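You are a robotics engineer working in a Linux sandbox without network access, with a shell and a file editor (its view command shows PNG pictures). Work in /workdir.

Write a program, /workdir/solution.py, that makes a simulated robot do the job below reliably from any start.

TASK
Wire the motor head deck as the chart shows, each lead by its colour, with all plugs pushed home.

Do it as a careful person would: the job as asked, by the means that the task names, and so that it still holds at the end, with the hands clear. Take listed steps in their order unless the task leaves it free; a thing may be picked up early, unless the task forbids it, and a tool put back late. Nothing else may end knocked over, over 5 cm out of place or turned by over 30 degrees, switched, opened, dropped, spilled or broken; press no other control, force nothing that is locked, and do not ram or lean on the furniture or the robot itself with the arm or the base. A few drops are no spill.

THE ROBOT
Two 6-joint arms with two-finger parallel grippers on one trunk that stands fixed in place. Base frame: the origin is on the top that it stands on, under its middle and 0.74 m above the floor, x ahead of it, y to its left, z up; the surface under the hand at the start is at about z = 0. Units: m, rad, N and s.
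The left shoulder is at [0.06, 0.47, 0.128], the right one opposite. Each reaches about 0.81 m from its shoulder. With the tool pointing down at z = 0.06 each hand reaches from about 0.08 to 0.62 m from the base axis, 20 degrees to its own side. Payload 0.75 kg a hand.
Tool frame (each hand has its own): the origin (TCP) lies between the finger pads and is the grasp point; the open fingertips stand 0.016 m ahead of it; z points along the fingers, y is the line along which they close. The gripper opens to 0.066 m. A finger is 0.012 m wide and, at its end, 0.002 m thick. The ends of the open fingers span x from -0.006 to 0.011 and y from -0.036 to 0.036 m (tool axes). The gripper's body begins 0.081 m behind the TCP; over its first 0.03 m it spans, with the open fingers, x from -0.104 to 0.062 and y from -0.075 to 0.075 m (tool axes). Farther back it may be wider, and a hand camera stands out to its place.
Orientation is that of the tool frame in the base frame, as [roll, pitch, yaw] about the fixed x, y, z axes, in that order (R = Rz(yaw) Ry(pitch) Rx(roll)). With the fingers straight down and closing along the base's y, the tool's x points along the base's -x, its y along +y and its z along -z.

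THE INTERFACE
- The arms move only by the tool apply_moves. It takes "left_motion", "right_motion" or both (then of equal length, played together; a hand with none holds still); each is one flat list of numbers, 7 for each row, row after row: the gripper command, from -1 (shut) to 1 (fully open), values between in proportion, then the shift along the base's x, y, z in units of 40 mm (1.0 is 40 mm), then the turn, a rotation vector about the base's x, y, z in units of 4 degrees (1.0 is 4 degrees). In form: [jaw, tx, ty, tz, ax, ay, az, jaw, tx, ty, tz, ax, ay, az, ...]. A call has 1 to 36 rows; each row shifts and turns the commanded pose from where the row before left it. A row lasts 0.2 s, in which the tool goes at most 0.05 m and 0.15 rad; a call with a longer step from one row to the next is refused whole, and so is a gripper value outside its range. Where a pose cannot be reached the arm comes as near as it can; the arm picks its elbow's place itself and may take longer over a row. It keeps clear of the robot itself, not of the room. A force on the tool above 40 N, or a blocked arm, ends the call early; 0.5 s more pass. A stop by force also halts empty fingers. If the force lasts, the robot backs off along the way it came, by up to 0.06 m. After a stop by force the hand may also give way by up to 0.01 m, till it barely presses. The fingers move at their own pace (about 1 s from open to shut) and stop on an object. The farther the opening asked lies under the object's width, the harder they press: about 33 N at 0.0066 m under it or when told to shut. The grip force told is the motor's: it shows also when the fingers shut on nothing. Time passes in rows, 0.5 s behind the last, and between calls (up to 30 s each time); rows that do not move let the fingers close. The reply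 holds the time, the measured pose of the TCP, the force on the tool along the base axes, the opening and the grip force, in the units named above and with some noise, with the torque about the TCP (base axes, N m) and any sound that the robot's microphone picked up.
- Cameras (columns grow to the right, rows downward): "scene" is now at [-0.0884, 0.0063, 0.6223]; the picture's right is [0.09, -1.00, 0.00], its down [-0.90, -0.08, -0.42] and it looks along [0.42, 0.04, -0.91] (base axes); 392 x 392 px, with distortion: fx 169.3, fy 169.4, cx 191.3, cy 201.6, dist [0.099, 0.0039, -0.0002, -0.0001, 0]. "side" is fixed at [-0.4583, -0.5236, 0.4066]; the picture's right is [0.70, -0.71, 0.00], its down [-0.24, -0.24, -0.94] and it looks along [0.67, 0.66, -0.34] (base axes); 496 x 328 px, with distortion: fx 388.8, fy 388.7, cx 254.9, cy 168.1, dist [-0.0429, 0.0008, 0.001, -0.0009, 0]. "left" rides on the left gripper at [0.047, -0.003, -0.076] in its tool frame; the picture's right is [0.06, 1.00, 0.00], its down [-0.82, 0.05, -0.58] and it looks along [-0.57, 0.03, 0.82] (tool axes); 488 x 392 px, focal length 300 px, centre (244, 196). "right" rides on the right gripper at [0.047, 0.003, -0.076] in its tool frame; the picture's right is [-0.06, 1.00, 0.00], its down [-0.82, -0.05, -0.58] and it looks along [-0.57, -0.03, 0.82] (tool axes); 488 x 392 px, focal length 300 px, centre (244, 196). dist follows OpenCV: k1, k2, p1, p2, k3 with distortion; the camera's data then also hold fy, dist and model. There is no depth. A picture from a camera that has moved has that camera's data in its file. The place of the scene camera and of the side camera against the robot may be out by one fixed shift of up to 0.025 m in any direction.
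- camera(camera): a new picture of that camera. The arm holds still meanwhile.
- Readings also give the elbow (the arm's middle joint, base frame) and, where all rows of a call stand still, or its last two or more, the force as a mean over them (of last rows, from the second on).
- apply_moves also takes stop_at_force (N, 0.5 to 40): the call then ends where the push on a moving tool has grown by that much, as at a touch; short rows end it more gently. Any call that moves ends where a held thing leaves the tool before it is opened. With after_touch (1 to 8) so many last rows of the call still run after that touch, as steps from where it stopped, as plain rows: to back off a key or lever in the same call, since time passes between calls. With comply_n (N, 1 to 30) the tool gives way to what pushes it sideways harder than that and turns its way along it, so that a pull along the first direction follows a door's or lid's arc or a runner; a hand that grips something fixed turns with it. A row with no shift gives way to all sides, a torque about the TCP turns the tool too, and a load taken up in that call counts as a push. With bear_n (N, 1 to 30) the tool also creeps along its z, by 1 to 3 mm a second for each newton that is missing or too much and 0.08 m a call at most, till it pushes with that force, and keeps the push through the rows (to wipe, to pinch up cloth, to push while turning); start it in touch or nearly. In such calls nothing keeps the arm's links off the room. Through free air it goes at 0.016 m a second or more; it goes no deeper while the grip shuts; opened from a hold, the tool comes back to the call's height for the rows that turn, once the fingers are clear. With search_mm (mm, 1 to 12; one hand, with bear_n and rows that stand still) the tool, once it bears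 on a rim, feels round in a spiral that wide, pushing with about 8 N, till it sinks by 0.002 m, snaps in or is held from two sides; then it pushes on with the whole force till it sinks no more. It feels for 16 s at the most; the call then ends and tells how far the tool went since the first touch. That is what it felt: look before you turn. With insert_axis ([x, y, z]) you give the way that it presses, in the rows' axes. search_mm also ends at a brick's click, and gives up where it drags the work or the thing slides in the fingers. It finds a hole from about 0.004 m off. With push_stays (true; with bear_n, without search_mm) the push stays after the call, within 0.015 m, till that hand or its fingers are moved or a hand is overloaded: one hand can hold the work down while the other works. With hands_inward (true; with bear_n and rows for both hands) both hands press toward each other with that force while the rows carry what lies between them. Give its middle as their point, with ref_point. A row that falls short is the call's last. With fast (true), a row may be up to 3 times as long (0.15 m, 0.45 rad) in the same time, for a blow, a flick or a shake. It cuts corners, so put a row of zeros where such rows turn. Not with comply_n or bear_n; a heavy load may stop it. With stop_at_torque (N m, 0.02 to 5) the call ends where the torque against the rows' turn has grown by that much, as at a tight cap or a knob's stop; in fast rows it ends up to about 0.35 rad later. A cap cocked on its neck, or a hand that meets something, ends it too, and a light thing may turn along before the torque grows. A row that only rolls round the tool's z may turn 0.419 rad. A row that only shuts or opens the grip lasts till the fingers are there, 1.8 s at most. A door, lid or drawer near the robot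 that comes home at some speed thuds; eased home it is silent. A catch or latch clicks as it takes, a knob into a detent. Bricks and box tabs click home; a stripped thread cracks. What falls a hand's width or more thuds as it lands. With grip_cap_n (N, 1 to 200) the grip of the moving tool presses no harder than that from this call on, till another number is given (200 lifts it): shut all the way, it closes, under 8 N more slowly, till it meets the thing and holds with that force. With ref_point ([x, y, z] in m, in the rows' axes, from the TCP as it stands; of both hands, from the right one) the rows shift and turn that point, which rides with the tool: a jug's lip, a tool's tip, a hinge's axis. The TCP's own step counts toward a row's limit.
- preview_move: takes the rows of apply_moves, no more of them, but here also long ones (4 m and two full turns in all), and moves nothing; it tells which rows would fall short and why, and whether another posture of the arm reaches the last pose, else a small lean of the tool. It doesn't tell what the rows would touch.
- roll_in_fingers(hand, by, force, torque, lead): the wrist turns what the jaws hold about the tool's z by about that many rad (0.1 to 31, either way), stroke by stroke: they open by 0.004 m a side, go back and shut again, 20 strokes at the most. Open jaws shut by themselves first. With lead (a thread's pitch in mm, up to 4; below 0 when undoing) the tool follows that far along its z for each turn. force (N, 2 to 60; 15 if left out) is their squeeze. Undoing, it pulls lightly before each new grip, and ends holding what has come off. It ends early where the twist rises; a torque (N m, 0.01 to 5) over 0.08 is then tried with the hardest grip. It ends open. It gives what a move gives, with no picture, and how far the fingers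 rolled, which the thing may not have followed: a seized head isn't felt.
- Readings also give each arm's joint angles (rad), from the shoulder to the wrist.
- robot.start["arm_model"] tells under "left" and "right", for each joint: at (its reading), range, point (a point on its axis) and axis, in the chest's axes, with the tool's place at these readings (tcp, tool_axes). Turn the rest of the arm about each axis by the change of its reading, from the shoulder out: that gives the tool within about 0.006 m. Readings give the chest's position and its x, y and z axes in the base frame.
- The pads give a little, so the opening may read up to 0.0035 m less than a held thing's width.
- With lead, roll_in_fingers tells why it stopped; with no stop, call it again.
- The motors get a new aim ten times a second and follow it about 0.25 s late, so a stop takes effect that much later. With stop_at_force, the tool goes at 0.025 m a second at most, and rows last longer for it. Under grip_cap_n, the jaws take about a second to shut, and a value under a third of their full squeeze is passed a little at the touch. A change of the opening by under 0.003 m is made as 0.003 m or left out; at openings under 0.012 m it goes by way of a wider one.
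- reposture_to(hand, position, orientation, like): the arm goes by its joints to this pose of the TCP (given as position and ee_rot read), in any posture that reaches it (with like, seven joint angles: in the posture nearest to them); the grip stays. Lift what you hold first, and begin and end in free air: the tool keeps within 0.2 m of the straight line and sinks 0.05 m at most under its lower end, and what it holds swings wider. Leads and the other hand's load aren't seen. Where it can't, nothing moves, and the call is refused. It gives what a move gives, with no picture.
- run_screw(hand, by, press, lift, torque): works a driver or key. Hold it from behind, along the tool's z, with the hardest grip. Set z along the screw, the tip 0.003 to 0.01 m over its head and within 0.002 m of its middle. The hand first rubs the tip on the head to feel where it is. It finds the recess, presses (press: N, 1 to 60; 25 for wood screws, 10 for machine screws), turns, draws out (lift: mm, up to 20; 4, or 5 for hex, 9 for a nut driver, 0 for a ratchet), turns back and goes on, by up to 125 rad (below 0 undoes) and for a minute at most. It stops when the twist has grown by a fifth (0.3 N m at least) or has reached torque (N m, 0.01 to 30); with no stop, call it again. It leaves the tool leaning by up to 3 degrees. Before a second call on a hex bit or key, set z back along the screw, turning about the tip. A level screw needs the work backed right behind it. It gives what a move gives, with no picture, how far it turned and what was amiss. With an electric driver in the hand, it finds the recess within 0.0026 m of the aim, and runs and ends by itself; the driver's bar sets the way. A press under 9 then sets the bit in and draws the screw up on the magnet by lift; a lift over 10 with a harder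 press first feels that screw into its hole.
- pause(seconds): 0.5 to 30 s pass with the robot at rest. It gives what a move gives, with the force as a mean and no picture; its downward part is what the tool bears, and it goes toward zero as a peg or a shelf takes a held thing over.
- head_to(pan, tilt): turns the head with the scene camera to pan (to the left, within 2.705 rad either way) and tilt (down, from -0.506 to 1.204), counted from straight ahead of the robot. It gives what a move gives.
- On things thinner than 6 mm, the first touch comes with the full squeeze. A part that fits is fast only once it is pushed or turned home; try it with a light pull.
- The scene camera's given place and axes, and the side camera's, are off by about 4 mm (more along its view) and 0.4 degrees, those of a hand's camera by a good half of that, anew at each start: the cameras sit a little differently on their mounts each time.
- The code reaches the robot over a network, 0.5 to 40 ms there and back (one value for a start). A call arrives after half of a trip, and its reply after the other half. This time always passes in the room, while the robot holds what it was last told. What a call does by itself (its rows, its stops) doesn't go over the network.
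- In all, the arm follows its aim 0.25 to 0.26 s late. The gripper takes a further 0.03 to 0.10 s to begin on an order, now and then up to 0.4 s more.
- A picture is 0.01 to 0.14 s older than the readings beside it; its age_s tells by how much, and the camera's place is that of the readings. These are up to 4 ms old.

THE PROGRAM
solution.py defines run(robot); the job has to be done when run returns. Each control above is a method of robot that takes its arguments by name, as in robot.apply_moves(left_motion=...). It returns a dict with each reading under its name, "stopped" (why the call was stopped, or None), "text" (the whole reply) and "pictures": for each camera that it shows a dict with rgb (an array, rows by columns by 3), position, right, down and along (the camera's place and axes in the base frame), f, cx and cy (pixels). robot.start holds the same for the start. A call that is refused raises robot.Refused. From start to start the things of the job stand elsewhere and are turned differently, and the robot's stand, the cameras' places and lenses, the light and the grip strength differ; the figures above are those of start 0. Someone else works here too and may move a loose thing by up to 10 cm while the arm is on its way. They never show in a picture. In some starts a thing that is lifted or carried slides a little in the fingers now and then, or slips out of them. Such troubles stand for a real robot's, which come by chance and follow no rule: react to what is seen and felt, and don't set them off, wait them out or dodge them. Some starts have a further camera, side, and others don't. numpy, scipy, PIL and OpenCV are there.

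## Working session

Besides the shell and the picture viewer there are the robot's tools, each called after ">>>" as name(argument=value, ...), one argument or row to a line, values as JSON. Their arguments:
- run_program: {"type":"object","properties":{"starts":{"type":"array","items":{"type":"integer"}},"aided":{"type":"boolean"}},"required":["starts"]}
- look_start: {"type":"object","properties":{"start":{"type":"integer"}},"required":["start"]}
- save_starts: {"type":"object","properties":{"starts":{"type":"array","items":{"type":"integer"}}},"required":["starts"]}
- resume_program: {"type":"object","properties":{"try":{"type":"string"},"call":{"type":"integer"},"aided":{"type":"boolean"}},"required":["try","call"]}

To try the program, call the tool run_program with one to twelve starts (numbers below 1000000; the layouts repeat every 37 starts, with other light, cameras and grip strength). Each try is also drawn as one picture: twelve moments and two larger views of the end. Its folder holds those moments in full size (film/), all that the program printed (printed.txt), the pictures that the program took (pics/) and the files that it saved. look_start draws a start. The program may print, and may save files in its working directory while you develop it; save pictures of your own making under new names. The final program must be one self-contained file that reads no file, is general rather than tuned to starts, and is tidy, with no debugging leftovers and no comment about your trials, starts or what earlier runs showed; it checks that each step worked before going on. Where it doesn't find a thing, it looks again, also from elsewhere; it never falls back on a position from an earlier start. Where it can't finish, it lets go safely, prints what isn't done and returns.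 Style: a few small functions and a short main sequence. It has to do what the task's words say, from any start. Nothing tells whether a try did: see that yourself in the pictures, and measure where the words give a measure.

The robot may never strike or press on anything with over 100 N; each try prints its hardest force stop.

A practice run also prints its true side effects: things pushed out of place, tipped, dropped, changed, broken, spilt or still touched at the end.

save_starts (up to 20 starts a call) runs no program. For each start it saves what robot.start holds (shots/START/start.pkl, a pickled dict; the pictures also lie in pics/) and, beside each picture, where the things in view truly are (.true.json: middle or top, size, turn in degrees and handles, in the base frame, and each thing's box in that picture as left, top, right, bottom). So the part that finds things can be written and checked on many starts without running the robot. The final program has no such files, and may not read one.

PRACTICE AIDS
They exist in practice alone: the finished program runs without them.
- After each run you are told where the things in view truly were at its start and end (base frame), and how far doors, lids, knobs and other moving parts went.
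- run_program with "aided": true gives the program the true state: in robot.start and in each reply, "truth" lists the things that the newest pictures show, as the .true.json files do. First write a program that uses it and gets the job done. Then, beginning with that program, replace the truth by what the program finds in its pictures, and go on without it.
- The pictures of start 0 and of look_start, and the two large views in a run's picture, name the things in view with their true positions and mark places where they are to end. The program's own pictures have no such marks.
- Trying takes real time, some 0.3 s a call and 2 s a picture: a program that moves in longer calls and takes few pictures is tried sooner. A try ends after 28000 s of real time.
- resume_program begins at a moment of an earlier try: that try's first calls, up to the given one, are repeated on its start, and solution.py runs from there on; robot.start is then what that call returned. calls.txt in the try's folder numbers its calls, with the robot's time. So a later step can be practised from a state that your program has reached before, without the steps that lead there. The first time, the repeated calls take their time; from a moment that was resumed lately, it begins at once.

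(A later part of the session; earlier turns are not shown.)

View /workdir/tmp/a.png

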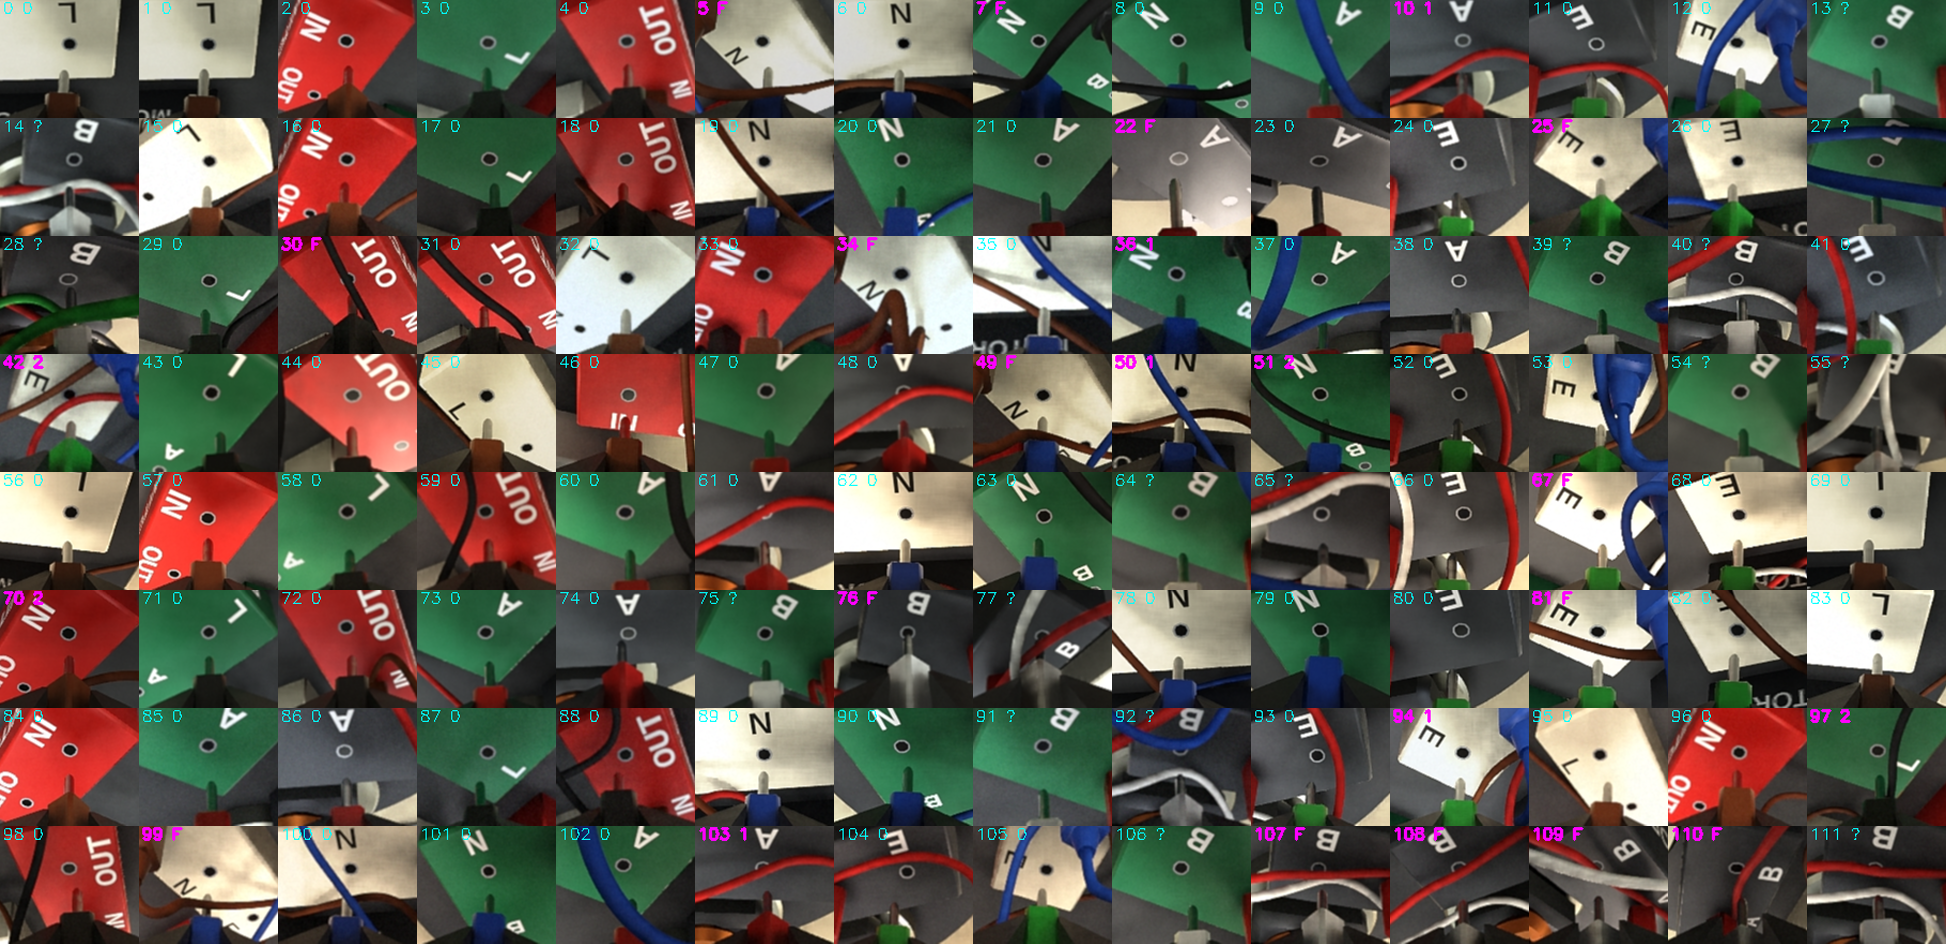

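```bash
cd /workdir; ls; wc -l src/*.py; cat build.sh; cat src/a_kin.py src/b_arm.py
```

```text
__pycache__
build.sh
dev
mont.py
pics
runs
shots
solution.py
src
src_v1
src_v2
src_v3
src_v4
src_v5
start0
tmp
   93 src/a_kin.py
  150 src/b_arm.py
  159 src/c_deck.py
   69 src/d_cal.py
   69 src/d_room.py
  158 src/e_see.py
   52 src/e_t_chart.py
  202 src/f_pick.py
  193 src/g_plug.py
   92 src/h_job.py
 1237 total
#!/bin/bash
# build.sh extra files...: core modules + extras -> solution.py
cd /workdir; cat src/[a-y]_*.py "$@" > solution.py; python3 -m py_compile solution.py
"""Wires the motor head deck as its chart shows."""
import contextlib
import itertools

import cv2
import numpy as np
from scipy.optimize import least_squares
from scipy.spatial.transform import Rotation

X, Y, Z = np.eye(3)
MM = 0.001
DEG = np.pi / 180


# ---------------------------------------------------------------- frames and kinematics

def turn(vector):
    return cv2.Rodrigues(np.array(vector, float))[0]


def turn_of(matrix):
    return Rotation.from_matrix(matrix).as_rotvec()


def frame(axes=np.eye(3), origin=(0, 0, 0)):
    pose = np.eye(4)
    pose[:3, :3], pose[:3, 3] = axes, origin
    return pose


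def carry(pose, points):
    return np.asarray(points) @ pose[:3, :3].T + pose[:3, 3]


def shifted(pose, by):
    return frame(pose[:3, :3], pose[:3, 3] + by)


def step_between(start, end):
    return np.r_[end[:3, 3] - start[:3, 3], turn_of(end[:3, :3] @ start[:3, :3].T)]


def unit(vector):
    return np.asarray(vector, float) / np.linalg.norm(vector)


def bearing(vector):
    return np.arctan2(vector[1], vector[0])


def level(angle):
    return np.array([np.cos(angle), np.sin(angle), 0])


def heading_of(pose):
    return bearing(pose[:, 0])


def hand_pose(heading, lean, place, point=(0, 0, 0)):
    """Fingers down and tipped by lean toward the camera's side, which faces heading; the tool's point is at place."""
    axes = turn(heading * Z) @ np.diag([1, -1, -1]) @ turn(lean * Y)
    return frame(axes, place - axes @ point)


SHOULDER = np.array([0.06, 0.47, 0.128])
LINKS = np.array([[0, 0, 0], [0.05955, 0, 0.3], [0.2, 0, 0], [0.1, 0, 0], [0.1047, 0, 0], [0.095, 0, 0]])
FLANGE = turn(np.pi / 2 * Y)
LOWEST = np.array([-3.0, -1.78, 0.6, -1.5, 0.35, -3.05])
HIGHEST = np.array([3.0, 1.2, 3.0, 1.5, 2.17, 3.05])


def chain(q, side):
    """The tool's pose and its Jacobian at the joint angles q."""
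    axes, place, screws = np.eye(3), SHOULDER * [1, side, 1], []
    for axis, angle, link in zip((-side * Z, Y, Y, -side * X, Y, -side * X), q - [0, 0, np.pi / 2, 0, 0, 0], LINKS):
        screws.append((axes @ axis, place))
        axes = axes @ turn(axis * angle)
        place = place + axes @ link
    spin, pivot = np.transpose(screws, (1, 0, 2))
    return frame(axes @ FLANGE, place), np.c_[np.cross(spin, place - pivot), spin].T


def joints_for(pose, side):
    """Joint angles for a pose of the tool, with the forearm the right way up."""
    wrist = carry(pose, -LINKS[4:, 0].sum() * Z) - SHOULDER * [1, side, 1]
    upper, fore, span = np.linalg.norm(LINKS[1]), LINKS[2:4, 0].sum(), np.linalg.norm(wrist)
    swing, rise = np.arctan2(wrist[1], wrist[0]), np.arcsin(wrist[2] / span)
    shoulder = np.arctan2(LINKS[1, 2], LINKS[1, 0]) - rise - np.arccos(min(1, (upper**2 + span**2 - fore**2) / (2 * upper * span)))
    pitch = np.arccos(min(1, (fore**2 + span**2 - upper**2) / (2 * fore * span))) - rise
    m = (turn(swing * Z) @ turn(pitch * Y)).T @ pose[:3, :3] @ FLANGE.T
    s = 1 if m[2, 0] < 0 else -1
    return np.array([-side * swing, shoulder, pitch - shoulder + np.pi / 2, -side * np.arctan2(s * m[1, 0], -s * m[2, 0]),
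                     s * np.arccos(np.clip(m[0, 0], -1, 1)), -side * np.arctan2(s * m[0, 1], s * m[0, 2])])


# ---------------------------------------------------------------- cameras and arms

OPEN, ROW = 0.066, np.repeat([0.04, 4 * DEG], 3)


class Trouble(Exception):
    """A step did not do what it should."""


class View:
    """A picture with the pose and the lens of its camera."""

    def __init__(self, picture, before=np.eye(4), after=np.eye(4)):
        self.rgb = np.asarray(picture["rgb"])
        u, _, v = np.linalg.svd(np.c_[picture["right"], picture["down"], picture["along"]])
        self.given = frame(u @ v, picture["position"])
        self.pose = before @ self.given @ after
        self.focal, self.centre = picture["f"], np.array([picture["cx"], picture["cy"]]) - 0.5
        self.lens = np.array(picture.get("dist", np.zeros(5)), float)

    def project(self, points, pose=None):
        pose = self.pose if pose is None else pose
        seen = (points - pose[:3, 3]) @ pose[:3, :3]
        return seen[..., :2] / np.maximum(seen[..., 2:], MM) * self.focal + self.centre

    def on_level(self, pixels, height):
        flat = (np.array(pixels, float) - self.centre) / self.focal
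        rays = cv2.undistortPoints(flat.reshape(-1, 1, 2), np.eye(3), self.lens)[:, 0]
        rays = np.c_[rays, np.ones(len(rays))] @ self.pose[:3, :3].T
        return self.pose[:3, 3] + rays * (height - self.pose[2, 3]) / np.minimum(rays[:, 2:], -1e-3)


class Arm:
    """One arm, driven in true poses: its readings are corrected by the calibration in self.errors."""
    STIFFNESS = np.array([150, 200, 210, 60, 100, 10])
    STICTION = np.array([5, 9, 8, 3.5, 3, 5]) * 1e-3
    SLACK = np.array([1.2, 1.5, 1.5, 2.5, 2.5, 10]) * 1e-3
    WEIGHT, WEIGHT_AT = 7.5 * Z, -0.144 * Z

    def __init__(self, robot, name, side):
        self.robot, self.name, self.side = robot, name, side
        self.shoulder = SHOULDER * [1, side, 1]
        self.errors, self.drag, self.heard = np.zeros(12), np.zeros(6), ""
        self.read(robot.start)
        self.command, self.opening = self.reading, self.width
        self.nominal_mount = np.linalg.inv(self.reading) @ View(robot.start["pictures"][name]).pose
        self.retrim()

    def read(self, reply):
        self.reading = frame(Rotation.from_euler("xyz", reply[self.name + "_ee_rot"]).as_matrix(), reply[self.name + "_position"])
        self.width, self.force = reply[self.name + "_gripper_width"], np.array(reply[self.name + "_ft_force"])
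        self.heard += reply.get("heard", "")
        rounded = np.delete(reply[self.name + "_joint angles"], 2)
        pose, jacobian = chain(rounded, self.side)
        self.q = rounded + np.clip(np.linalg.lstsq(jacobian, step_between(pose, self.reading))[0], -0.001, 0.001)

    def tool(self, q=None, errors=None):
        return chain((self.q if q is None else q) + (self.errors if errors is None else errors)[:6], self.side)[0]

    def mount(self):
        return self.nominal_mount @ frame(turn(self.errors[6:9]), self.errors[9:])

    def joints(self, pose):
        return joints_for(pose, self.side) - self.errors[:6]

    def reaches(self, pose):
        q = self.joints(pose)
        return np.all((q > LOWEST) & (q < HIGHEST))

    def clears_itself(self, *poses):
        commands = [self.command, *(self.lead(self.joints(shifted(pose, 0.004 * unit(self.shoulder - pose[:3, 3])))) for pose in poses)]
        rows = [np.r_[-0.3, step_between(*pair) / ROW] for pair in zip(commands, commands[1:])]
        return "body" not in self.robot.preview_move(**{self.name + "_motion": np.ravel(rows).tolist()})["text"]

    def look(self):
        reply = self.robot.camera(camera=self.name)
        view = View(reply["pictures"][self.name], self.tool() @ np.linalg.inv(chain(self.q, self.side)[0]), np.linalg.inv(self.nominal_mount) @ self.mount())
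        view.q = self.q
        view.tool, view.mount = self.tool(), self.mount()  # dev
        return view

    def play(self, commands=(), rest=0, **options):
        """Commands these poses one after the other, then rests; tells whether nothing stopped it."""
        jaw, rows = np.clip(self.opening / 0.033 - 1, -1, 1), []
        for command in commands:
            step = step_between(self.command, command)
            count = int(max(np.linalg.norm(step[:3]) / 0.049, np.linalg.norm(step[3:]) / 0.148)) + 1
            rows += [np.r_[jaw, step / count / ROW]] * count
            self.command = command
        rows += [np.r_[jaw, np.zeros(6)]] * rest
        for first in range(0, len(rows), 36):
            reply = self.robot.apply_moves(**{self.name + "_motion": np.ravel(rows[first:first + 36]).tolist()}, **options)
            self.read(reply)
            if reply["stopped"] or "out of reach" in reply["text"] or "bear_n" in options:
                self.command, self.drag = self.reading, np.zeros(6)
                self.retrim()
                return False
        return True

    def lead(self, q, push=np.zeros(3), point=np.zeros(3)):
        """The pose at which the soft joints must aim to stand at q against weight, friction and a push at the tool's point."""
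        pose, jacobian = chain(q + self.errors[:6], self.side)
        load = sum(np.r_[force, np.cross(pose[:3, :3] @ at, force)] for force, at in ((self.WEIGHT, self.WEIGHT_AT), (push, point)))
        return chain(q + jacobian.T @ load / self.STIFFNESS + self.drag * self.STICTION, self.side)[0]

    def retrim(self):
        """Takes note of how far the command lies from what the arm, in free air, should need."""
        pose = self.lead(self.q)
        self.trim = pose[:3, :3].T @ self.command[:3, :3], self.command[:3, 3] - pose[:3, 3]

    def way(self, poses, step):
        """Joint angles along straight ways of the tool through these poses."""
        way = [self.q]
        for pose in poses:
            q, goal = way[-1], self.joints(pose)
            start, end = (chain(angles, self.side)[0][:3, 3] for angles in (q, goal))
            count = int(max(np.linalg.norm(end - start) / step, np.abs(goal - q).max() / 0.13)) + 1
            for part in np.arange(1, count + 1) / count:
                way.append(joints_for(frame(chain(q + (goal - q) * part, self.side)[0][:3, :3], start + (end - start) * part), self.side))
        return way

    def follow(self, way, *push, **options):
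        commands = []
        for before, q in zip(way, way[1:]):
            self.drag = np.clip(self.drag + (q - before) / 0.001, -1, 1)
            commands.append(shifted(self.lead(q, *push) @ frame(self.trim[0]), self.trim[1]))
        return self.play(commands, **options)

    def press(self, poses, force, point, step=0.03, **options):
        """Goes through the poses in touch with something, pushing with that force at the tool's point."""
        return self.follow(self.way(poses, step), force, point, **options)

    def move(self, *poses, step=0.035, way=None):
        if not self.follow(way or self.way(poses, step)):
            raise Trouble(f"the {self.name} arm was stopped on its way")
        self.retrim()

    def settle(self, pose, point, within=MM, tries=3):
        """Moves in free air till the tool's point is that near its place."""
        self.move(pose, step=0.02)
        goal = self.joints(pose)
        for _ in range(tries):
            if np.linalg.norm(carry(self.tool(), point) - carry(pose, point)) > within:
                self.move(way=[self.q, np.where(abs(goal - self.q) > self.SLACK, goal, self.q)])

    def grip(self, opening, rest=1):
        self.opening = opening
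        self.play(rest=rest)
```

```bash
cd /workdir; cat src/c_deck.py src/d_cal.py src/d_room.py
```

```text
# ---------------------------------------------------------------- the deck

DISC_RADIUS, DISC_TOP = 0.148, 0.0142
BLOCKS = {"MAINS": np.array([[-60.4, 22.9, 0], [-22.9, 121.7, 40.3]]) * MM,
          "MOTOR": np.array([[11.2, 6.4, 0], [49.2, 106.4, 54.3]]) * MM,
          "SWITCH": np.array([[-120.3, -35.1, 0], [-82.9, 36.3, 44.4]]) * MM,
          "BOARD": np.array([[-51.9, -109.0, 0], [35.2, -33.8, 40.4]]) * MM}
MOTOR_BODY = np.array([[45, -5, 0], [120, 70, 70]]) * MM
SOCKETS = {f"{block} {name}": np.r_[BLOCKS[block][:, :2].mean(0) + np.array([x, y]) * MM, BLOCKS[block][1, 2]]
           for block, name, x, y in [("MAINS", "L", 0, 32), ("MAINS", "N", 0, 0), ("MAINS", "E", 0, -32),
                                     ("MOTOR", "E", 0, 32), ("MOTOR", "A", 0, 0), ("MOTOR", "B", 0, -32),
                                     ("SWITCH", "IN", 0, 17), ("SWITCH", "OUT", 0, -17), ("BOARD", "A", 23, 17),
                                     ("BOARD", "B", 23, -17), ("BOARD", "L", -23, 17), ("BOARD", "N", -23, -17)]}
CORNERS = np.array([[x, y, top] for (x0, y0, _), (x1, y1, top) in BLOCKS.values() for x, y in ((x0, y0), (x1, y1))])
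OPEN_FINGERS = [np.array([(0, 158), (140, 116), (156, 120), (160, 166), (80, 392), (0, 392)]),
                np.array([(488, 158), (346, 116), (330, 120), (326, 166), (400, 392), (488, 392)])]
RED, GREEN, LIGHT, DARK, RING = range(5)


def sample(image, pixels, how=cv2.INTER_LINEAR):
    return cv2.remap(image, pixels[..., 0].astype("f4"), pixels[..., 1].astype("f4"), how, borderValue=0)


def deck_edges():
    """Points on the deck's edges, each with its direction, its kind of contrast and the normals of its two faces."""
    edges = []
    for block, kind in (("SWITCH", RED), ("BOARD", GREEN), ("MAINS", LIGHT)):
        (x0, y0, _), (x1, y1, top) = BLOCKS[block]
        corners, normals = np.array([(x0, y0, 0), (x1, y0, 0), (x1, y1, 0), (x0, y1, 0)]), [-Y, X, Y, -X]
        for i in range(4):
            a, b, high, low = corners[i], corners[(i + 1) % 4], top * Z, DISC_TOP * Z
            for start, end, face, count in ((a + high, b + high, Z, 12), (b + low, a + low, -Z, 6), (b + high, b + low, normals[(i + 1) % 4], 4)):
                edges += [(start + (end - start) * (k + 0.5) / count, end - start, kind, face, normals[i]) for k in range(count)]
    edges += [(level(a) * DISC_RADIUS + DISC_TOP * Z, level(a + np.pi / 2), DARK, Z, level(a)) for a in np.arange(90) * 4 * DEG]
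    for name, place in SOCKETS.items():
        radius, kind = (2.2 * MM, DARK) if name.startswith("MAINS") else (2.6 * MM, RING)
        edges += [(place + level(a) * radius, level(a + np.pi / 2), kind, Z, -Z) for a in np.arange(8) * 45 * DEG]
    points, along, kinds, face, other = map(np.array, zip(*edges))
    return points, along / np.linalg.norm(along, axis=1)[:, None], kinds, face, other


EDGES = deck_edges()


def hidden(points, eye):
    """Which points of the deck its blocks hide from the eye."""
    covered = np.zeros(len(points), bool)
    for low, high in [*BLOCKS.values(), MOTOR_BODY]:
        a, b = (low + MM - points) / (eye - points + 1e-9), (high - MM - points) / (eye - points + 1e-9)
        covered |= np.maximum(np.minimum(a, b).max(1), 0) < np.maximum(a, b).min(1)
    return covered


def outline(view, camera):
    """The deck's outline points that this camera pose (deck axes) shows: points, kinds, pixels and inward normals."""
    points, along, kinds, face, other = EDGES
    to_eye = camera[:3, 3] - points
    front = (face * to_eye).sum(1) > 0
    keep = (front != ((other * to_eye).sum(1) > 0)) & (to_eye @ camera[:3, 2] < -0.03) & ~hidden(points, camera[:3, 3])
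    pixels = view.project(points[keep], camera)
    tangent = view.project((points + along * MM)[keep], camera) - pixels
    tangent *= np.where(front[keep], 1, -1)[:, None] / (np.linalg.norm(tangent, axis=1)[:, None] + 1e-9)
    return points[keep], kinds[keep], pixels, tangent[:, ::-1] * [1, -1]


def contrasts(rgb):
    r, g, b = cv2.split(rgb.astype("f4"))
    light = np.log((r + g + b) / 3 + 25)
    return [2 * (r - g) / (r + g + 40), 3 * (g - r) / (r + g + 40), 0.8 * light, -0.8 * light, 1.5 * light]


def free_part(view):
    free = cv2.fillPoly(np.ones(view.rgb.shape[:2], "f4"), OPEN_FINGERS, 0)
    return cv2.erode(free, np.ones((5, 5)), borderValue=0)


def nudged(pose, step):
    return frame(turn(step[:3]) @ pose[:3, :3], pose[:3, 3] + step[3:])


def coarse_cameras(view, camera, layers, free):
    """Camera poses near the given one, at which the deck's outline lies best on the picture's edges."""
    slopes = [[cv2.Sobel(cv2.GaussianBlur(layer, (0, 0), 2.5), -1, *way, scale=1.5) * free for way in ((1, 0), (0, 1))] for layer in layers[:RING]]
    shifts, found = np.array(list(itertools.product(range(-48, 49, 4), repeat=2))), []
    for roll, ahead in itertools.product(np.arange(-6, 7, 3) * DEG, (-0.01, 0, 0.01)):
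        trial = camera @ frame(turn(roll * Z), ahead * Z)
        _, kinds, pixels, normals = outline(view, trial)
        score = np.zeros(len(shifts))
        for kind in set(kinds) - {RING}:
            at, normal = pixels[kinds == kind, None] + shifts, normals[kinds == kind]
            score += np.tanh(sample(slopes[kind][0], at) * normal[:, :1] + sample(slopes[kind][1], at) * normal[:, 1:]).sum(0)
        right, down = shifts[score.argmax()] / 330
        found.append((score.max(), trial @ frame(turn([down, -right, 0]))))
    return [pose for _, pose in sorted(found, key=lambda item: -item[0])[:3]]


def edge_offsets(layers, free, kinds, pixels, normals, spread):
    """How far along its normal each outline point finds its edge, and how clearly."""
    steps = np.arange(-3 * spread - 2, 3 * spread + 2.1, 0.5)
    at = pixels[:, None] + steps[:, None] * normals[:, None]
    strength = np.zeros(at.shape[:2])
    for kind in set(kinds):
        line = sample(layers[kind], at[kinds == kind])
        if kind != RING:
            strength[kinds == kind, 2:-2] = line[:, 4:] - line[:, :-4]
        elif spread <= 2:
            strength[kinds == kind, 3:-3] = line[:, 3:-3] - np.maximum(line[:, 6:], line[:, :-6])
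    strength = (np.maximum(strength, 0) * sample(free, at, cv2.INTER_NEAREST)) ** 4
    weight = strength / (0.15**4 + strength.max(1, keepdims=True)) * np.exp(-0.5 * (steps / spread) ** 2)
    total = weight.sum(1) + 1e-9
    return weight @ steps / total, total / (total + 0.5)


def fit_camera(view, camera, layers, free, doubt, spreads=(6, 4, 4, 3, 2, 2, 1.5, 1.5, 1, 1, 1)):
    """Pulls the camera's pose till the deck's outline lies on the edges; also gives how many points agree."""
    moved = np.zeros(6)
    for spread in spreads:
        points, kinds, pixels, normals = outline(view, camera)
        offsets, clear = edge_offsets(layers, free, kinds, pixels, normals, spread)
        slope = np.array([((view.project(points, nudged(camera, d)) - pixels) * normals).sum(1) for d in np.eye(6) * 1e-5]).T / 1e-5
        weight = 2 * clear / (spread**2 + (1.5 * offsets) ** 2)
        step = np.linalg.solve(slope.T * weight @ slope + np.diag(doubt**-2), slope.T * weight @ offsets - moved / doubt**2)
        camera, moved = nudged(camera, step), moved + step
    return (clear / (1 + 2 * offsets**2)).sum(), camera


def track_deck(view, deck):
    """The camera's pose in the deck's axes, from an open hand's picture, and how many outline points agree."""
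    layers, free = contrasts(view.rgb), free_part(view)
    sharp = [cv2.GaussianBlur(layer, (0, 0), 0.7) for layer in layers]
    starts = coarse_cameras(view, np.linalg.inv(deck) @ view.pose, layers, free)
    return max((fit_camera(view, start, sharp, free, np.repeat([0.07, 0.012], 3)) for start in starts), key=lambda fit: fit[0])


def patches(view, mask):
    """Middle and area, on the level of the blocks' tops, of each solid patch of the mask."""
    size = 2 * int(0.005 * view.focal / view.pose[2, 3] + 0.5) + 1
    mask = cv2.morphologyEx(cv2.morphologyEx(mask.astype("u1"), cv2.MORPH_OPEN, np.ones((2, 2))), cv2.MORPH_CLOSE, np.ones((3, 3)))
    found = []
    for contour in cv2.findContours(cv2.morphologyEx(mask, cv2.MORPH_OPEN, np.ones((size, size))), cv2.RETR_EXTERNAL, cv2.CHAIN_APPROX_NONE)[0]:
        moments = cv2.moments(cv2.convexHull(view.on_level(contour[:, 0], 0.035)[:, :2].astype("f4")))
        if moments["m00"] > 5e-4:
            found.append((np.array([moments["m10"], moments["m01"], 0]) / moments["m00"], moments["m00"]))
    return found


def rough_deck(view):
    """The deck's pose from its red and its green block, or None."""
    red, green = contrasts(cv2.GaussianBlur(view.rgb, (0, 0), 0.7))[:2]
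    switch, board = (BLOCKS[name].mean(0) * [1, 1, 0] for name in ("SWITCH", "BOARD"))
    best, deck = 12, None
    for (a, area_a), (b, area_b) in itertools.product(patches(view, red > 0.55), patches(view, (green > 0.3) & (view.rgb[..., 1] > view.rgb[..., 2]))):
        misfit = ((np.linalg.norm(b - a) - np.linalg.norm(board - switch)) / 0.01) ** 2 + (np.log([area_a / 0.0028, area_b / 0.0065]) ** 2).sum() / 0.15
        if misfit < best and np.linalg.norm(a) < 0.6:
            axes = turn((np.arctan2(*(b - a)[1::-1]) - np.arctan2(*(board - switch)[1::-1])) * Z)
            best, deck = misfit, frame(axes, (a + b) / 2 - axes @ (switch + board) / 2)
    return deck


# ---------------------------------------------------------------- calibration

def looking_pose(arm, eye, target, heading):
    """The tool's pose that points its camera from the eye at the target, drawn toward the shoulder till it is in reach."""
    for back in np.arange(0, 0.4, 0.02):
        place = eye + unit((SHOULDER * [1, arm.side, 1] - eye) * [1, 1, 0]) * back
        along = unit(target - place)
        right = unit(np.cross(along, level(heading)))
        pose = frame(np.c_[right, np.cross(along, right), along], place) @ np.linalg.inv(arm.mount())
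        if arm.reaches(pose):
            return pose
    raise Trouble("no place to look from")


def park(arm):
    arm.move(hand_pose(np.pi - arm.side * 45 * DEG, 0, np.array([0.22, 0.36 * arm.side, 0.24])))


def adjust(arms, deck, sightings):
    """Fits the arms' joint and camera errors and the deck's pose to all sightings of the deck."""
    doubt = np.r_[np.array([2, 2, 2, 4, 3, 4, 0.25, 0.25, 0.25]) * DEG, np.array([2, 2, 3]) * MM]

    def misfit(x):
        pose, rows = frame(turn(x[2] * Z), [x[0], x[1], 0]), [x[3:] / np.tile(doubt, len(arms))]
        for arm, view, camera in sightings:
            errors = x[3:].reshape(-1, 12)[arms.index(arm)]
            eye = arm.tool(view.q, errors) @ np.linalg.inv(chain(view.q, arm.side)[0]) @ view.given @ frame(turn(errors[6:9]), errors[9:])
            gap = carry(np.linalg.inv(eye) @ pose, CORNERS) - carry(np.linalg.inv(camera), CORNERS)
            rows.append((gap / [1.5 * MM, 1.5 * MM, 2 * MM]).ravel())
        return np.concatenate(rows)

    start = np.r_[deck[:2, 3], turn_of(deck[:3, :3])[2], np.ravel([arm.errors for arm in arms])]
    x = least_squares(misfit, start, loss="soft_l1", f_scale=2, x_scale=0.01, ftol=1e-4).x
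    for arm, errors in zip(arms, x[3:].reshape(-1, 12)):
        arm.errors = errors
    return frame(turn(x[2] * Z), [x[0], x[1], 0])


def find_deck(robot):
    for pan, tilt in ((0, 1.1), (0.3, 1.2), (-0.3, 1.2), (0, 0.8)):
        robot.head_to(pan=pan, tilt=tilt)
        deck = rough_deck(View(robot.camera(camera="scene")["pictures"]["scene"]))
        if deck is not None:
            return deck
    raise Trouble("the deck was not found")


def calibrate(arms, deck):
    """Each hand looks at the deck from several sides, which tells where the deck and the hands truly are."""
    sightings = []
    for arm in arms:
        seen = 0
        for swing, aside, height in ((90, 0.05, 0.3), (90, 0.17, 0.2), (135, 0.1, 0.24), (180, 0.06, 0.25), (45, 0.03, 0.24), (0, 0.13, 0.22), (-45, 0.08, 0.25), (-80, 0.08, 0.24)):
            heading, middle = np.pi - arm.side * swing * DEG, deck[:3, 3] + [-0.02, 0, 0.03]
            eye = np.maximum(middle + level(heading) * aside + height * Z, [0.1, -1, 0])
            arm.move(looking_pose(arm, eye, middle - level(heading) * 0.02, heading))
            view = arm.look()
            guesses = [deck] if seen else [deck, rough_deck(view)]
            agree, camera = max((track_deck(view, guess) for guess in guesses if guess is not None), key=lambda fit: fit[0])
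            note("calib", arm.name, round(agree), ((view.pose @ np.linalg.inv(camera))[:3, 3] - deck[:3, 3]) / MM)
            if agree > 70:
                sightings.append((arm, view, camera))
                deck, seen = adjust(arms, deck, sightings), seen + 1
        park(arm)
        if seen < 4:
            raise Trouble(f"the {arm.name} hand did not see the deck")
    return deck


# ---------------------------------------------------------------- room for the hands

PIN, BODY, CONE, THICK = np.array([14, 24, 9, 11]) * MM
CLAMPS = np.radians([60, -60, 140, -140])
HAND = np.array([[x, side * y, z] for side in (-1, 0, 1) for x, y, z in (
    (-0.104, 0.035, -0.105), (-0.104, 0.035, -0.16), (-0.06, 0.04, -0.081), (0.062, 0.04, -0.081), (0.075, 0.04, -0.11),
    (-0.03, 0.075, -0.081), (0.03, 0.075, -0.081), (0.025, 0.03, -0.045), (-0.025, 0.03, -0.045))])


class Deck:
    """The deck where it stands, and which of its sockets have been filled."""

    def __init__(self, pose):
        self.pose, self.middle, self.filled = pose, pose[:3, 3], {}
        self.sockets = {name: carry(pose, place) for name, place in SOCKETS.items()}

    def local(self, places):
        return carry(np.linalg.inv(self.pose), places)

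    def rim(self, angle, beyond=0.0):
        return carry(self.pose, level(angle) * (DISC_RADIUS + beyond))

    def covers(self, places, margin=0.0):
        """Which places lie over the disc or over one of its clamps."""
        local = self.local(places)
        over = np.hypot(local[..., 0], local[..., 1]) < DISC_RADIUS + margin
        for angle in CLAMPS:
            over |= (abs(local @ level(angle) - DISC_RADIUS) < 0.02 + margin) & (abs(local @ level(angle + np.pi / 2)) < 0.011 + margin)
        return over

    def headroom(self, pose):
        """How far the hand's body stays above the bench, the wired deck, the chart behind it and the robot's own parts."""
        places = carry(pose, HAND)
        x, y, z = self.local(places).T
        tops = [self.covers(places, 0.005) * 0.025, (abs(y) < 0.34) * np.clip(2 * (x - 0.125), 0, 0.26),
                (np.hypot(places[:, 0] + 0.14 * z, places[:, 1]) < 0.05) * 0.6,
                (np.hypot(places[:, 0] - SHOULDER[0], abs(places[:, 1]) - SHOULDER[1]) < 0.085) * 0.2]
        for (x0, y0, _), (x1, y1, top) in [*BLOCKS.values(), MOTOR_BODY]:
            tops.append(((x0 - 0.005 < x) & (x < x1 + 0.005) & (y0 - 0.005 < y) & (y < y1 + 0.005)) * (top + BODY))
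        return (z - np.max(tops, axis=0)).min()

    def finger_room(self, pose, socket):
        """How far, up to a safe distance, the fingers stay from the other plugs' tops when they push one home from this pose."""
        tops = [carry(np.linalg.inv(pose), self.sockets[name] + (PIN + BODY + CONE) * Z) for name in self.filled if name != socket]
        return min([0.006] + [max(abs(x) - 0.018, abs(y) - 0.023) for x, y, _ in tops])

    def suits(self, arm, *poses):
        return all(arm.reaches(pose) and self.headroom(pose) > 0.002 for pose in poses)


def rise(arm, height):
    pose = arm.tool()
    if pose[2, 3] < height - 0.003:
        arm.move(shifted(pose, (height - pose[2, 3]) * Z))


def travel(arm, pose, height):
    """Up to that height, over and down to the pose."""
    arm.move(*(shifted(end, (height - end[2, 3]) * Z) for end in (arm.tool(), pose) if end[2, 3] < height - 0.005), pose)


def make_way(arms, arm=None):
    """Parks every hand but this one at its own side."""
    for other in arms:
        if other is not arm and other.side * other.tool()[1, 3] < 0.3:
            rise(other, 0.18)
            park(other)
```

```bash
cd /workdir; cat src/e_see.py src/e_t_chart.py
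```

```text
# ---------------------------------------------------------------- seeing the leads

PAD, GRIP = np.array([-0.001, 0, 0.01]), 0.032
# Red over green, blue over green, and green, as logarithms relative to the bench top: in shade, in glare, and their spread.
TINTS = {"brown": [(0.55, -0.25, -1.25), (0.24, 0.01, -0.4), (0.09, 0.1, 0.26)], "black": [(-0.03, 0.08, -1.7), (-0.04, 0.14, -0.65), (0.09, 0.08, 0.22)],
         "blue": [(-0.55, 0.9, -0.9), (-0.3, 0.65, -0.3), (0.18, 0.18, 0.4)], "green": [(-1.05, -0.75, -0.3), (-0.75, -0.45, 0.15), (0.2, 0.18, 0.4)],
         "red": [(1.3, 0.1, -1.35), (0.7, 0.1, -0.5), (0.18, 0.13, 0.35)], "white": [(-0.04, 0.13, 0.12), (-0.06, 0.17, 0.35), (0.07, 0.065, 0.15)]}
BARE, ROUGHLY_BARE = [(0, 0, -0.3), (0, 0, 0), (0.08, 0.07, 0.3)], [(0, 0, -0.01), (0, 0, 0), (0.21, 0.3, 0.8)]
# Half the width along the length.
PLUG_SHAPE = [-BODY / 2 - CONE, -BODY / 2, 1e-5 - BODY / 2, BODY / 2, BODY / 2 + 1e-5], [2 * MM, 3.9 * MM, THICK / 2, THICK / 2, -MM]
CORD_SHAPE = [0], [1.8 * MM]


def tints(rgb):
    r, g, b = cv2.split(np.log(cv2.GaussianBlur(rgb.astype("f4"), (0, 0), 0.6) + 12))
    return np.dstack([r - g, b - g, g])


def bench_tint(seen):
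    return np.median(seen[seen[..., 2] >= np.median(seen[..., 2])], axis=0)


def likeness(relative, tint):
    shade, glare, spread = np.array(tint, "f4")
    away, line = (relative - shade) / spread, (glare - shade) / spread
    return np.exp(-0.5 * ((away - np.clip(away @ line / (line @ line), 0, 1)[..., None] * line) ** 2).sum(-1)).astype("f4")


def shades(seen, shown, size):
    """The bench top's tint behind each pixel, with its soft shadows but without what lies on it."""
    usual = bench_tint(seen[shown > 0] if shown.any() else seen)
    weight = cv2.erode(shown * likeness(seen - usual, ROUGHLY_BARE) ** 2, np.ones((5, 5)))
    return usual + cv2.GaussianBlur((seen - usual) * weight[..., None], (0, 0), size) / (cv2.GaussianBlur(weight, (0, 0), size)[..., None] + 0.05)


def flat_grid(along, across, cell):
    x, y = np.meshgrid(np.arange(-along, along + cell / 2, cell), np.arange(-across, across + cell / 2, cell))
    return np.dstack([x, y, 0 * x])


class BenchView:
    """An open hand's picture of the bench: where the bench shows, and what lies on it."""

    def __init__(self, view, deck):
        self.view, seen = view, tints(view.rgb)
        pixels = np.indices(seen.shape[1::-1]).T.reshape(-1, 2)
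        floor = view.on_level(pixels, 0)
        x, y, _ = deck.local(floor).T
        covered = deck.covers(floor, MM) | deck.covers(view.on_level(pixels, DISC_TOP), MM)
        self.shown = free_part(view) * ~covered.reshape(seen.shape[:2])
        relative = seen - shades(seen, self.shown, 0.01 * view.focal / view.pose[2, 3])
        self.bare = likeness(relative, BARE)
        before_chart = ((x < 0.17) | (abs(y) > 0.33)).reshape(seen.shape[:2])
        likes = np.array([likeness(relative, tint) for tint in TINTS.values()])
        self.like = dict(zip(TINTS, np.minimum(1.3 * likes, 1) * (likes == likes.max(0)) * self.shown * before_chart))
        self.middle = view.on_level([view.centre], THICK / 2)[0]

    def at(self, image, pose, along, across, cell=MM):
        return sample(image, self.view.project(carry(pose, flat_grid(along, across, cell))))

    def clutter(self, pose, along, across, but=None):
        """How much of this patch is covered, but for the lead of that colour; what the picture does not show counts a little."""
        free = self.bare if but is None else self.bare + cv2.dilate(self.like[but], np.ones((5, 5)))
        return np.where(self.at(self.shown, pose, along, across) > 0.5, self.at(free, pose, along, across) < 0.2, 0.1).mean()

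    def match(self, colour, shape, length, centre, reach, headings, cell):
        """Scores and poses of the shape wherever it fits near the centre, the best first."""
        x, y, _ = np.moveaxis(flat_grid(length, 0.012, cell), 2, 0)
        mask, found = np.clip((np.interp(x, *shape) - abs(y)) / cell + 0.5, 0, 1).astype("f4"), []
        for heading in headings:
            pose = frame(turn(heading * Z), centre)
            patch = self.at(self.like[colour], pose, reach + length, reach + 0.012, cell)
            grain = (np.indices(patch.shape).sum(0) % 2 * 0.16).astype("f4")
            scores = cv2.matchTemplate(patch + grain, mask, cv2.TM_CCOEFF_NORMED)
            peaks = (scores > 0.5) & (scores == cv2.dilate(scores, np.ones((9, 9))))
            found += [(score, pose @ frame(origin=middle)) for score, middle in zip(scores[peaks], flat_grid(reach, reach, cell)[peaks])]
        return sorted((fit for fit in found if self.at(self.shown, fit[1], 0.016, 0.008, 0.008).all()), key=lambda fit: -fit[0])

    def plugs(self, colour, centre=None, reach=0.21):
        """The score and the pose, with x toward the pin, of each plug of this colour that lies near the centre."""
        plugs = []
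        for _, pose in self.match(colour, PLUG_SHAPE, 0.03, self.middle if centre is None else centre, reach, np.arange(24) * 15 * DEG, 1.5 * MM):
            if len(plugs) < 4 and all(np.any(abs(carry(np.linalg.inv(other), pose[:3, 3])) > [0.025, 0.009, 1]) for _, other in plugs):
                headings = heading_of(pose) + np.arange(-10, 11, 2) * DEG
                plugs += self.match(colour, PLUG_SHAPE, 0.03, pose[:3, 3], 3 * MM, np.r_[headings, headings + np.pi], 0.5 * MM)[:1]
        return [plug for plug in plugs if plug[0] > 0.68]

    def cords(self, colour, centre=None, reach=0.21):
        """The same for straight stretches of its cord."""
        centre = (self.middle if centre is None else centre) * [1, 1, 0] + 2 * MM * Z
        return self.match(colour, CORD_SHAPE, 0.015, centre, reach, np.arange(24) * 15 * DEG, MM)


def see_hole(view, place):
    """How clearly the picture shows a socket's hole near this place, and where."""
    radius = np.linalg.norm(flat_grid(3 * MM, 3 * MM, 0.2 * MM), axis=2) / MM
    ring = np.interp(radius, [1.7, 2.3, 2.8, 3.1], [-1, 1, 1, 0]).astype("f4")
    patch = sample(np.log(view.rgb.min(2).astype("f4") + 30), view.project(place + flat_grid(7 * MM, 7 * MM, 0.2 * MM)))
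    scores = np.nan_to_num(cv2.matchTemplate(patch, ring, cv2.TM_CCOEFF_NORMED, mask=(radius < 3).astype("f4")), posinf=0)
    return scores.max(), place + flat_grid(4 * MM, 4 * MM, 0.2 * MM).reshape(-1, 3)[scores.argmax()]


def held_pose(slant, tilt=0.0):
    """Pose in the tool's axes of a well-gripped plug's tip, x along the plug, when it slants from the fingers toward the camera."""
    axes = turn(tilt * X) @ turn((slant - np.pi / 2) * Y) @ np.diag([1, -1, -1])
    return frame(axes, PAD + axes[:, 0] * GRIP)


def slant_of(held):
    return np.arctan2(held[0, 0], held[2, 0])


def held_outline(half):
    """Weighted points on a held plug's silhouette, measured from its tip: its right, left, upper and lower edges in the picture."""
    def line(start, end, count, weight):
        return np.c_[np.linspace(start, end, count) * MM, np.full(count, weight / count)]

    right, left = (np.r_[line((-15.5, half * s, 4), (-17.5, half * s, 4), 3, 0.4), line((-6, 1.65 * s, 0), (-2, 1.65 * s, 0), 3, 0.6),
                         line((-42, 3.2 * s, 0), (-46.3, 2.5 * s, 0), 5, 0.7)] for s in (-1, 1))
    upper = np.r_[line((-14.3, -4, 5.2), (-14.3, -2.6, 5.2), 3, 0.75), line((-14.3, 4, 5.2), (-14.3, 2.6, 5.2), 3, 0.75),
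                  line((-0.3, -0.5, 1.2), (-0.3, 0.5, 1.2), 3, 1.2)]
    lower = np.r_[line((-38.3, -4.8, -3.5), (-38.3, 4.8, -3.5), 2, 0.8), line((-46.8, -2.1, -1.3), (-46.8, 2.1, -1.3), 2, 0.6)]
    return right, left, upper, lower


def silhouette_maps(views):
    """How clearly an edge runs through each pixel with bare bench to its right, left, above and below, in the pictures that show most of it."""
    seen = np.array([tints(view.rgb) for view in views])
    bare = likeness(seen - bench_tint(seen[:, 30:115, 190:300]), ROUGHLY_BARE)
    barest = cv2.GaussianBlur(bare.transpose(1, 2, 0), (0, 0), 1).argmax(2)
    share = cv2.GaussianBlur(np.eye(len(views), dtype="f4")[barest], (0, 0), 1.5).transpose(2, 0, 1)
    smooth, maps = cv2.GaussianBlur(sum(view.rgb * part[..., None] for view, part in zip(views, share)), (0, 0), 0.7), []
    for right, down in ((1, 0), (-1, 0), (0, -1), (0, 1)):
        slope = np.linalg.norm(cv2.Sobel(smooth, -1, abs(right), abs(down), scale=0.125), axis=2)
        peak = cv2.dilate(slope, np.ones((1 + 6 * abs(down), 1 + 6 * abs(right))))
        maps.append(slope / (peak + 5) * np.roll((bare * share).sum(0), (-3 * down, -3 * right), (0, 1)))
    return maps


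def see_held(views, camera, width):
    """How well a plug's silhouette fits between the fingers in these pictures, and its pose there."""
    def search(maps, near, usual, cell, reach):
        middle, axes = carry(near, -PIN * X), usual[:3, :3]
        ray = unit(middle - camera[:3, 3])
        steps = np.stack(np.meshgrid(*(np.arange(-n, n + 1) for n in reach)), -1).reshape(-1, 3) * cell * MM
        tips, facing = middle + steps @ [unit(np.cross(Y, ray)), Y, ray] + PIN * axes[:, 0], [1, 1, np.clip(4 * ray @ axes[:, 0], -1, 1)]
        score = sum(sample(edges, views[0].project(tips[:, None] + (part[:, :3] * facing) @ axes.T, camera)) @ part[:, 3] for edges, part in zip(maps, outline))
        score -= (((tips - usual[:3, 3]) @ axes / [0.01, 0.008, 0.006] + [0.15, 0, 0]) ** 2).sum(1)
        return score.max(), frame(axes, tips[score.argmax()])

    sharp, outline = silhouette_maps(views), held_outline(5.4 if width < 0.011 else 6.4)
    soft = [cv2.GaussianBlur(edges, (0, 0), 1.3) * 1.5 for edges in sharp]
    rough = sorted((search(soft, usual, usual, (0.7, 0.7, 2), (14, 4, 4)) for usual in map(held_pose, np.arange(4, 110, 5) * DEG)), key=lambda fit: -fit[0])
    score, held = max((search(sharp, held, held_pose(slant_of(held) + more * DEG, tilt * DEG), (0.25, 0.25, 0.8), (3, 3, 3))
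                       for _, held in rough[:3] for more in (-3, -1.5, 0, 1.5, 3) for tilt in (-4, -2, 0, 2, 4)), key=lambda fit: fit[0])
    return score, shifted(held, MM * unit((camera - held)[:3, 3]))


# ---------------------------------------------------------------- reading the chart

CHART_LEAN, CHART_HEIGHT = 59 * DEG, 0.11
DOTS = 0.85 * np.array(list(SOCKETS.values())) * [1, 1, 0]
INKS = {"brown": (0.42, 0.23, 0.16), "black": (0.15, 0.15, 0.15), "blue": (0.16, 0.28, 0.63),
        "green": (0.2, 0.62, 0.24), "red": (0.73, 0.17, 0.16), "white": (0.95, 0.95, 0.95)}


def find_diagram(view, deck, ink):
    """The pose of the chart's drawing of the deck, found by the dots on its sockets."""
    away = np.linalg.norm(flat_grid(0.11, 0.11, 2 * MM)[:, :, None] - DOTS, axis=3).min(2)
    dots = np.interp(away / MM, [3, 6, 9, 30, 31], [1, 0, -0.15, -0.1, 0]).astype("f4")
    found = []
    for behind, yaw in itertools.product(np.arange(0.15, 0.34, 0.01), np.arange(-24, 25, 3) * DEG):
        pose = frame(turn(yaw * Z) @ turn(-CHART_LEAN * Y), deck.middle + [behind, 0, CHART_HEIGHT])
        scores = cv2.matchTemplate(sample(ink, view.project(carry(pose, flat_grid(0.15, 0.31, 2 * MM)))), dots, cv2.TM_CCORR)
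        found.append((scores.max(), pose @ frame(origin=flat_grid(0.04, 0.2, 2 * MM).reshape(-1, 3)[scores.argmax()])))
    return max(found, key=lambda fit: fit[0])[1]


def see_chart(view, deck):
    """The pose of the chart's drawing, and for each colour the sockets that it marks with it."""
    rgb = cv2.GaussianBlur(view.rgb.astype("f4") + 1, (0, 0), 0.8)
    relative = rgb / cv2.morphologyEx(rgb, cv2.MORPH_CLOSE, np.ones((25, 25)))
    ink = cv2.morphologyEx(1 - relative.min(2), cv2.MORPH_OPEN, np.ones((5, 5))) * free_part(view)
    pose, wiring = find_diagram(view, deck, ink), {colour: [] for colour in INKS}
    pixels = view.project(carry(pose, DOTS))[None]
    for socket, dot, shown in zip(SOCKETS, sample(relative, pixels)[0], sample(free_part(view), pixels)[0]):
        colour = min(INKS, key=lambda colour: np.linalg.norm(dot - INKS[colour]))
        if shown and np.linalg.norm(dot - INKS[colour]) < 0.3:
            wiring[colour].append(socket)
    return pose, wiring


def read_chart(arms, deck):
    """For each colour, the two sockets that the chart joins with it."""
    for arm in arms:
        make_way(arms, arm)
        middle = deck.middle + [0.26, 0.05, CHART_HEIGHT]
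        for aside in (0, 0, 0.02, -0.02):
            eye = np.array([deck.middle[0] - 0.03, middle[1] + aside, 0.32])
            arm.move(looking_pose(arm, eye, middle + [0, aside, -0.05], np.pi))
            view = arm.look()
            keep(view=view.pose, tool=view.tool, tag="chart")
            pose, wiring = see_chart(view, deck)
            note("chart", wiring)
            if all(len(sockets) == 2 for sockets in wiring.values()):
                return wiring
            middle = pose[:3, 3]
    raise Trouble("the chart could not be read")
```

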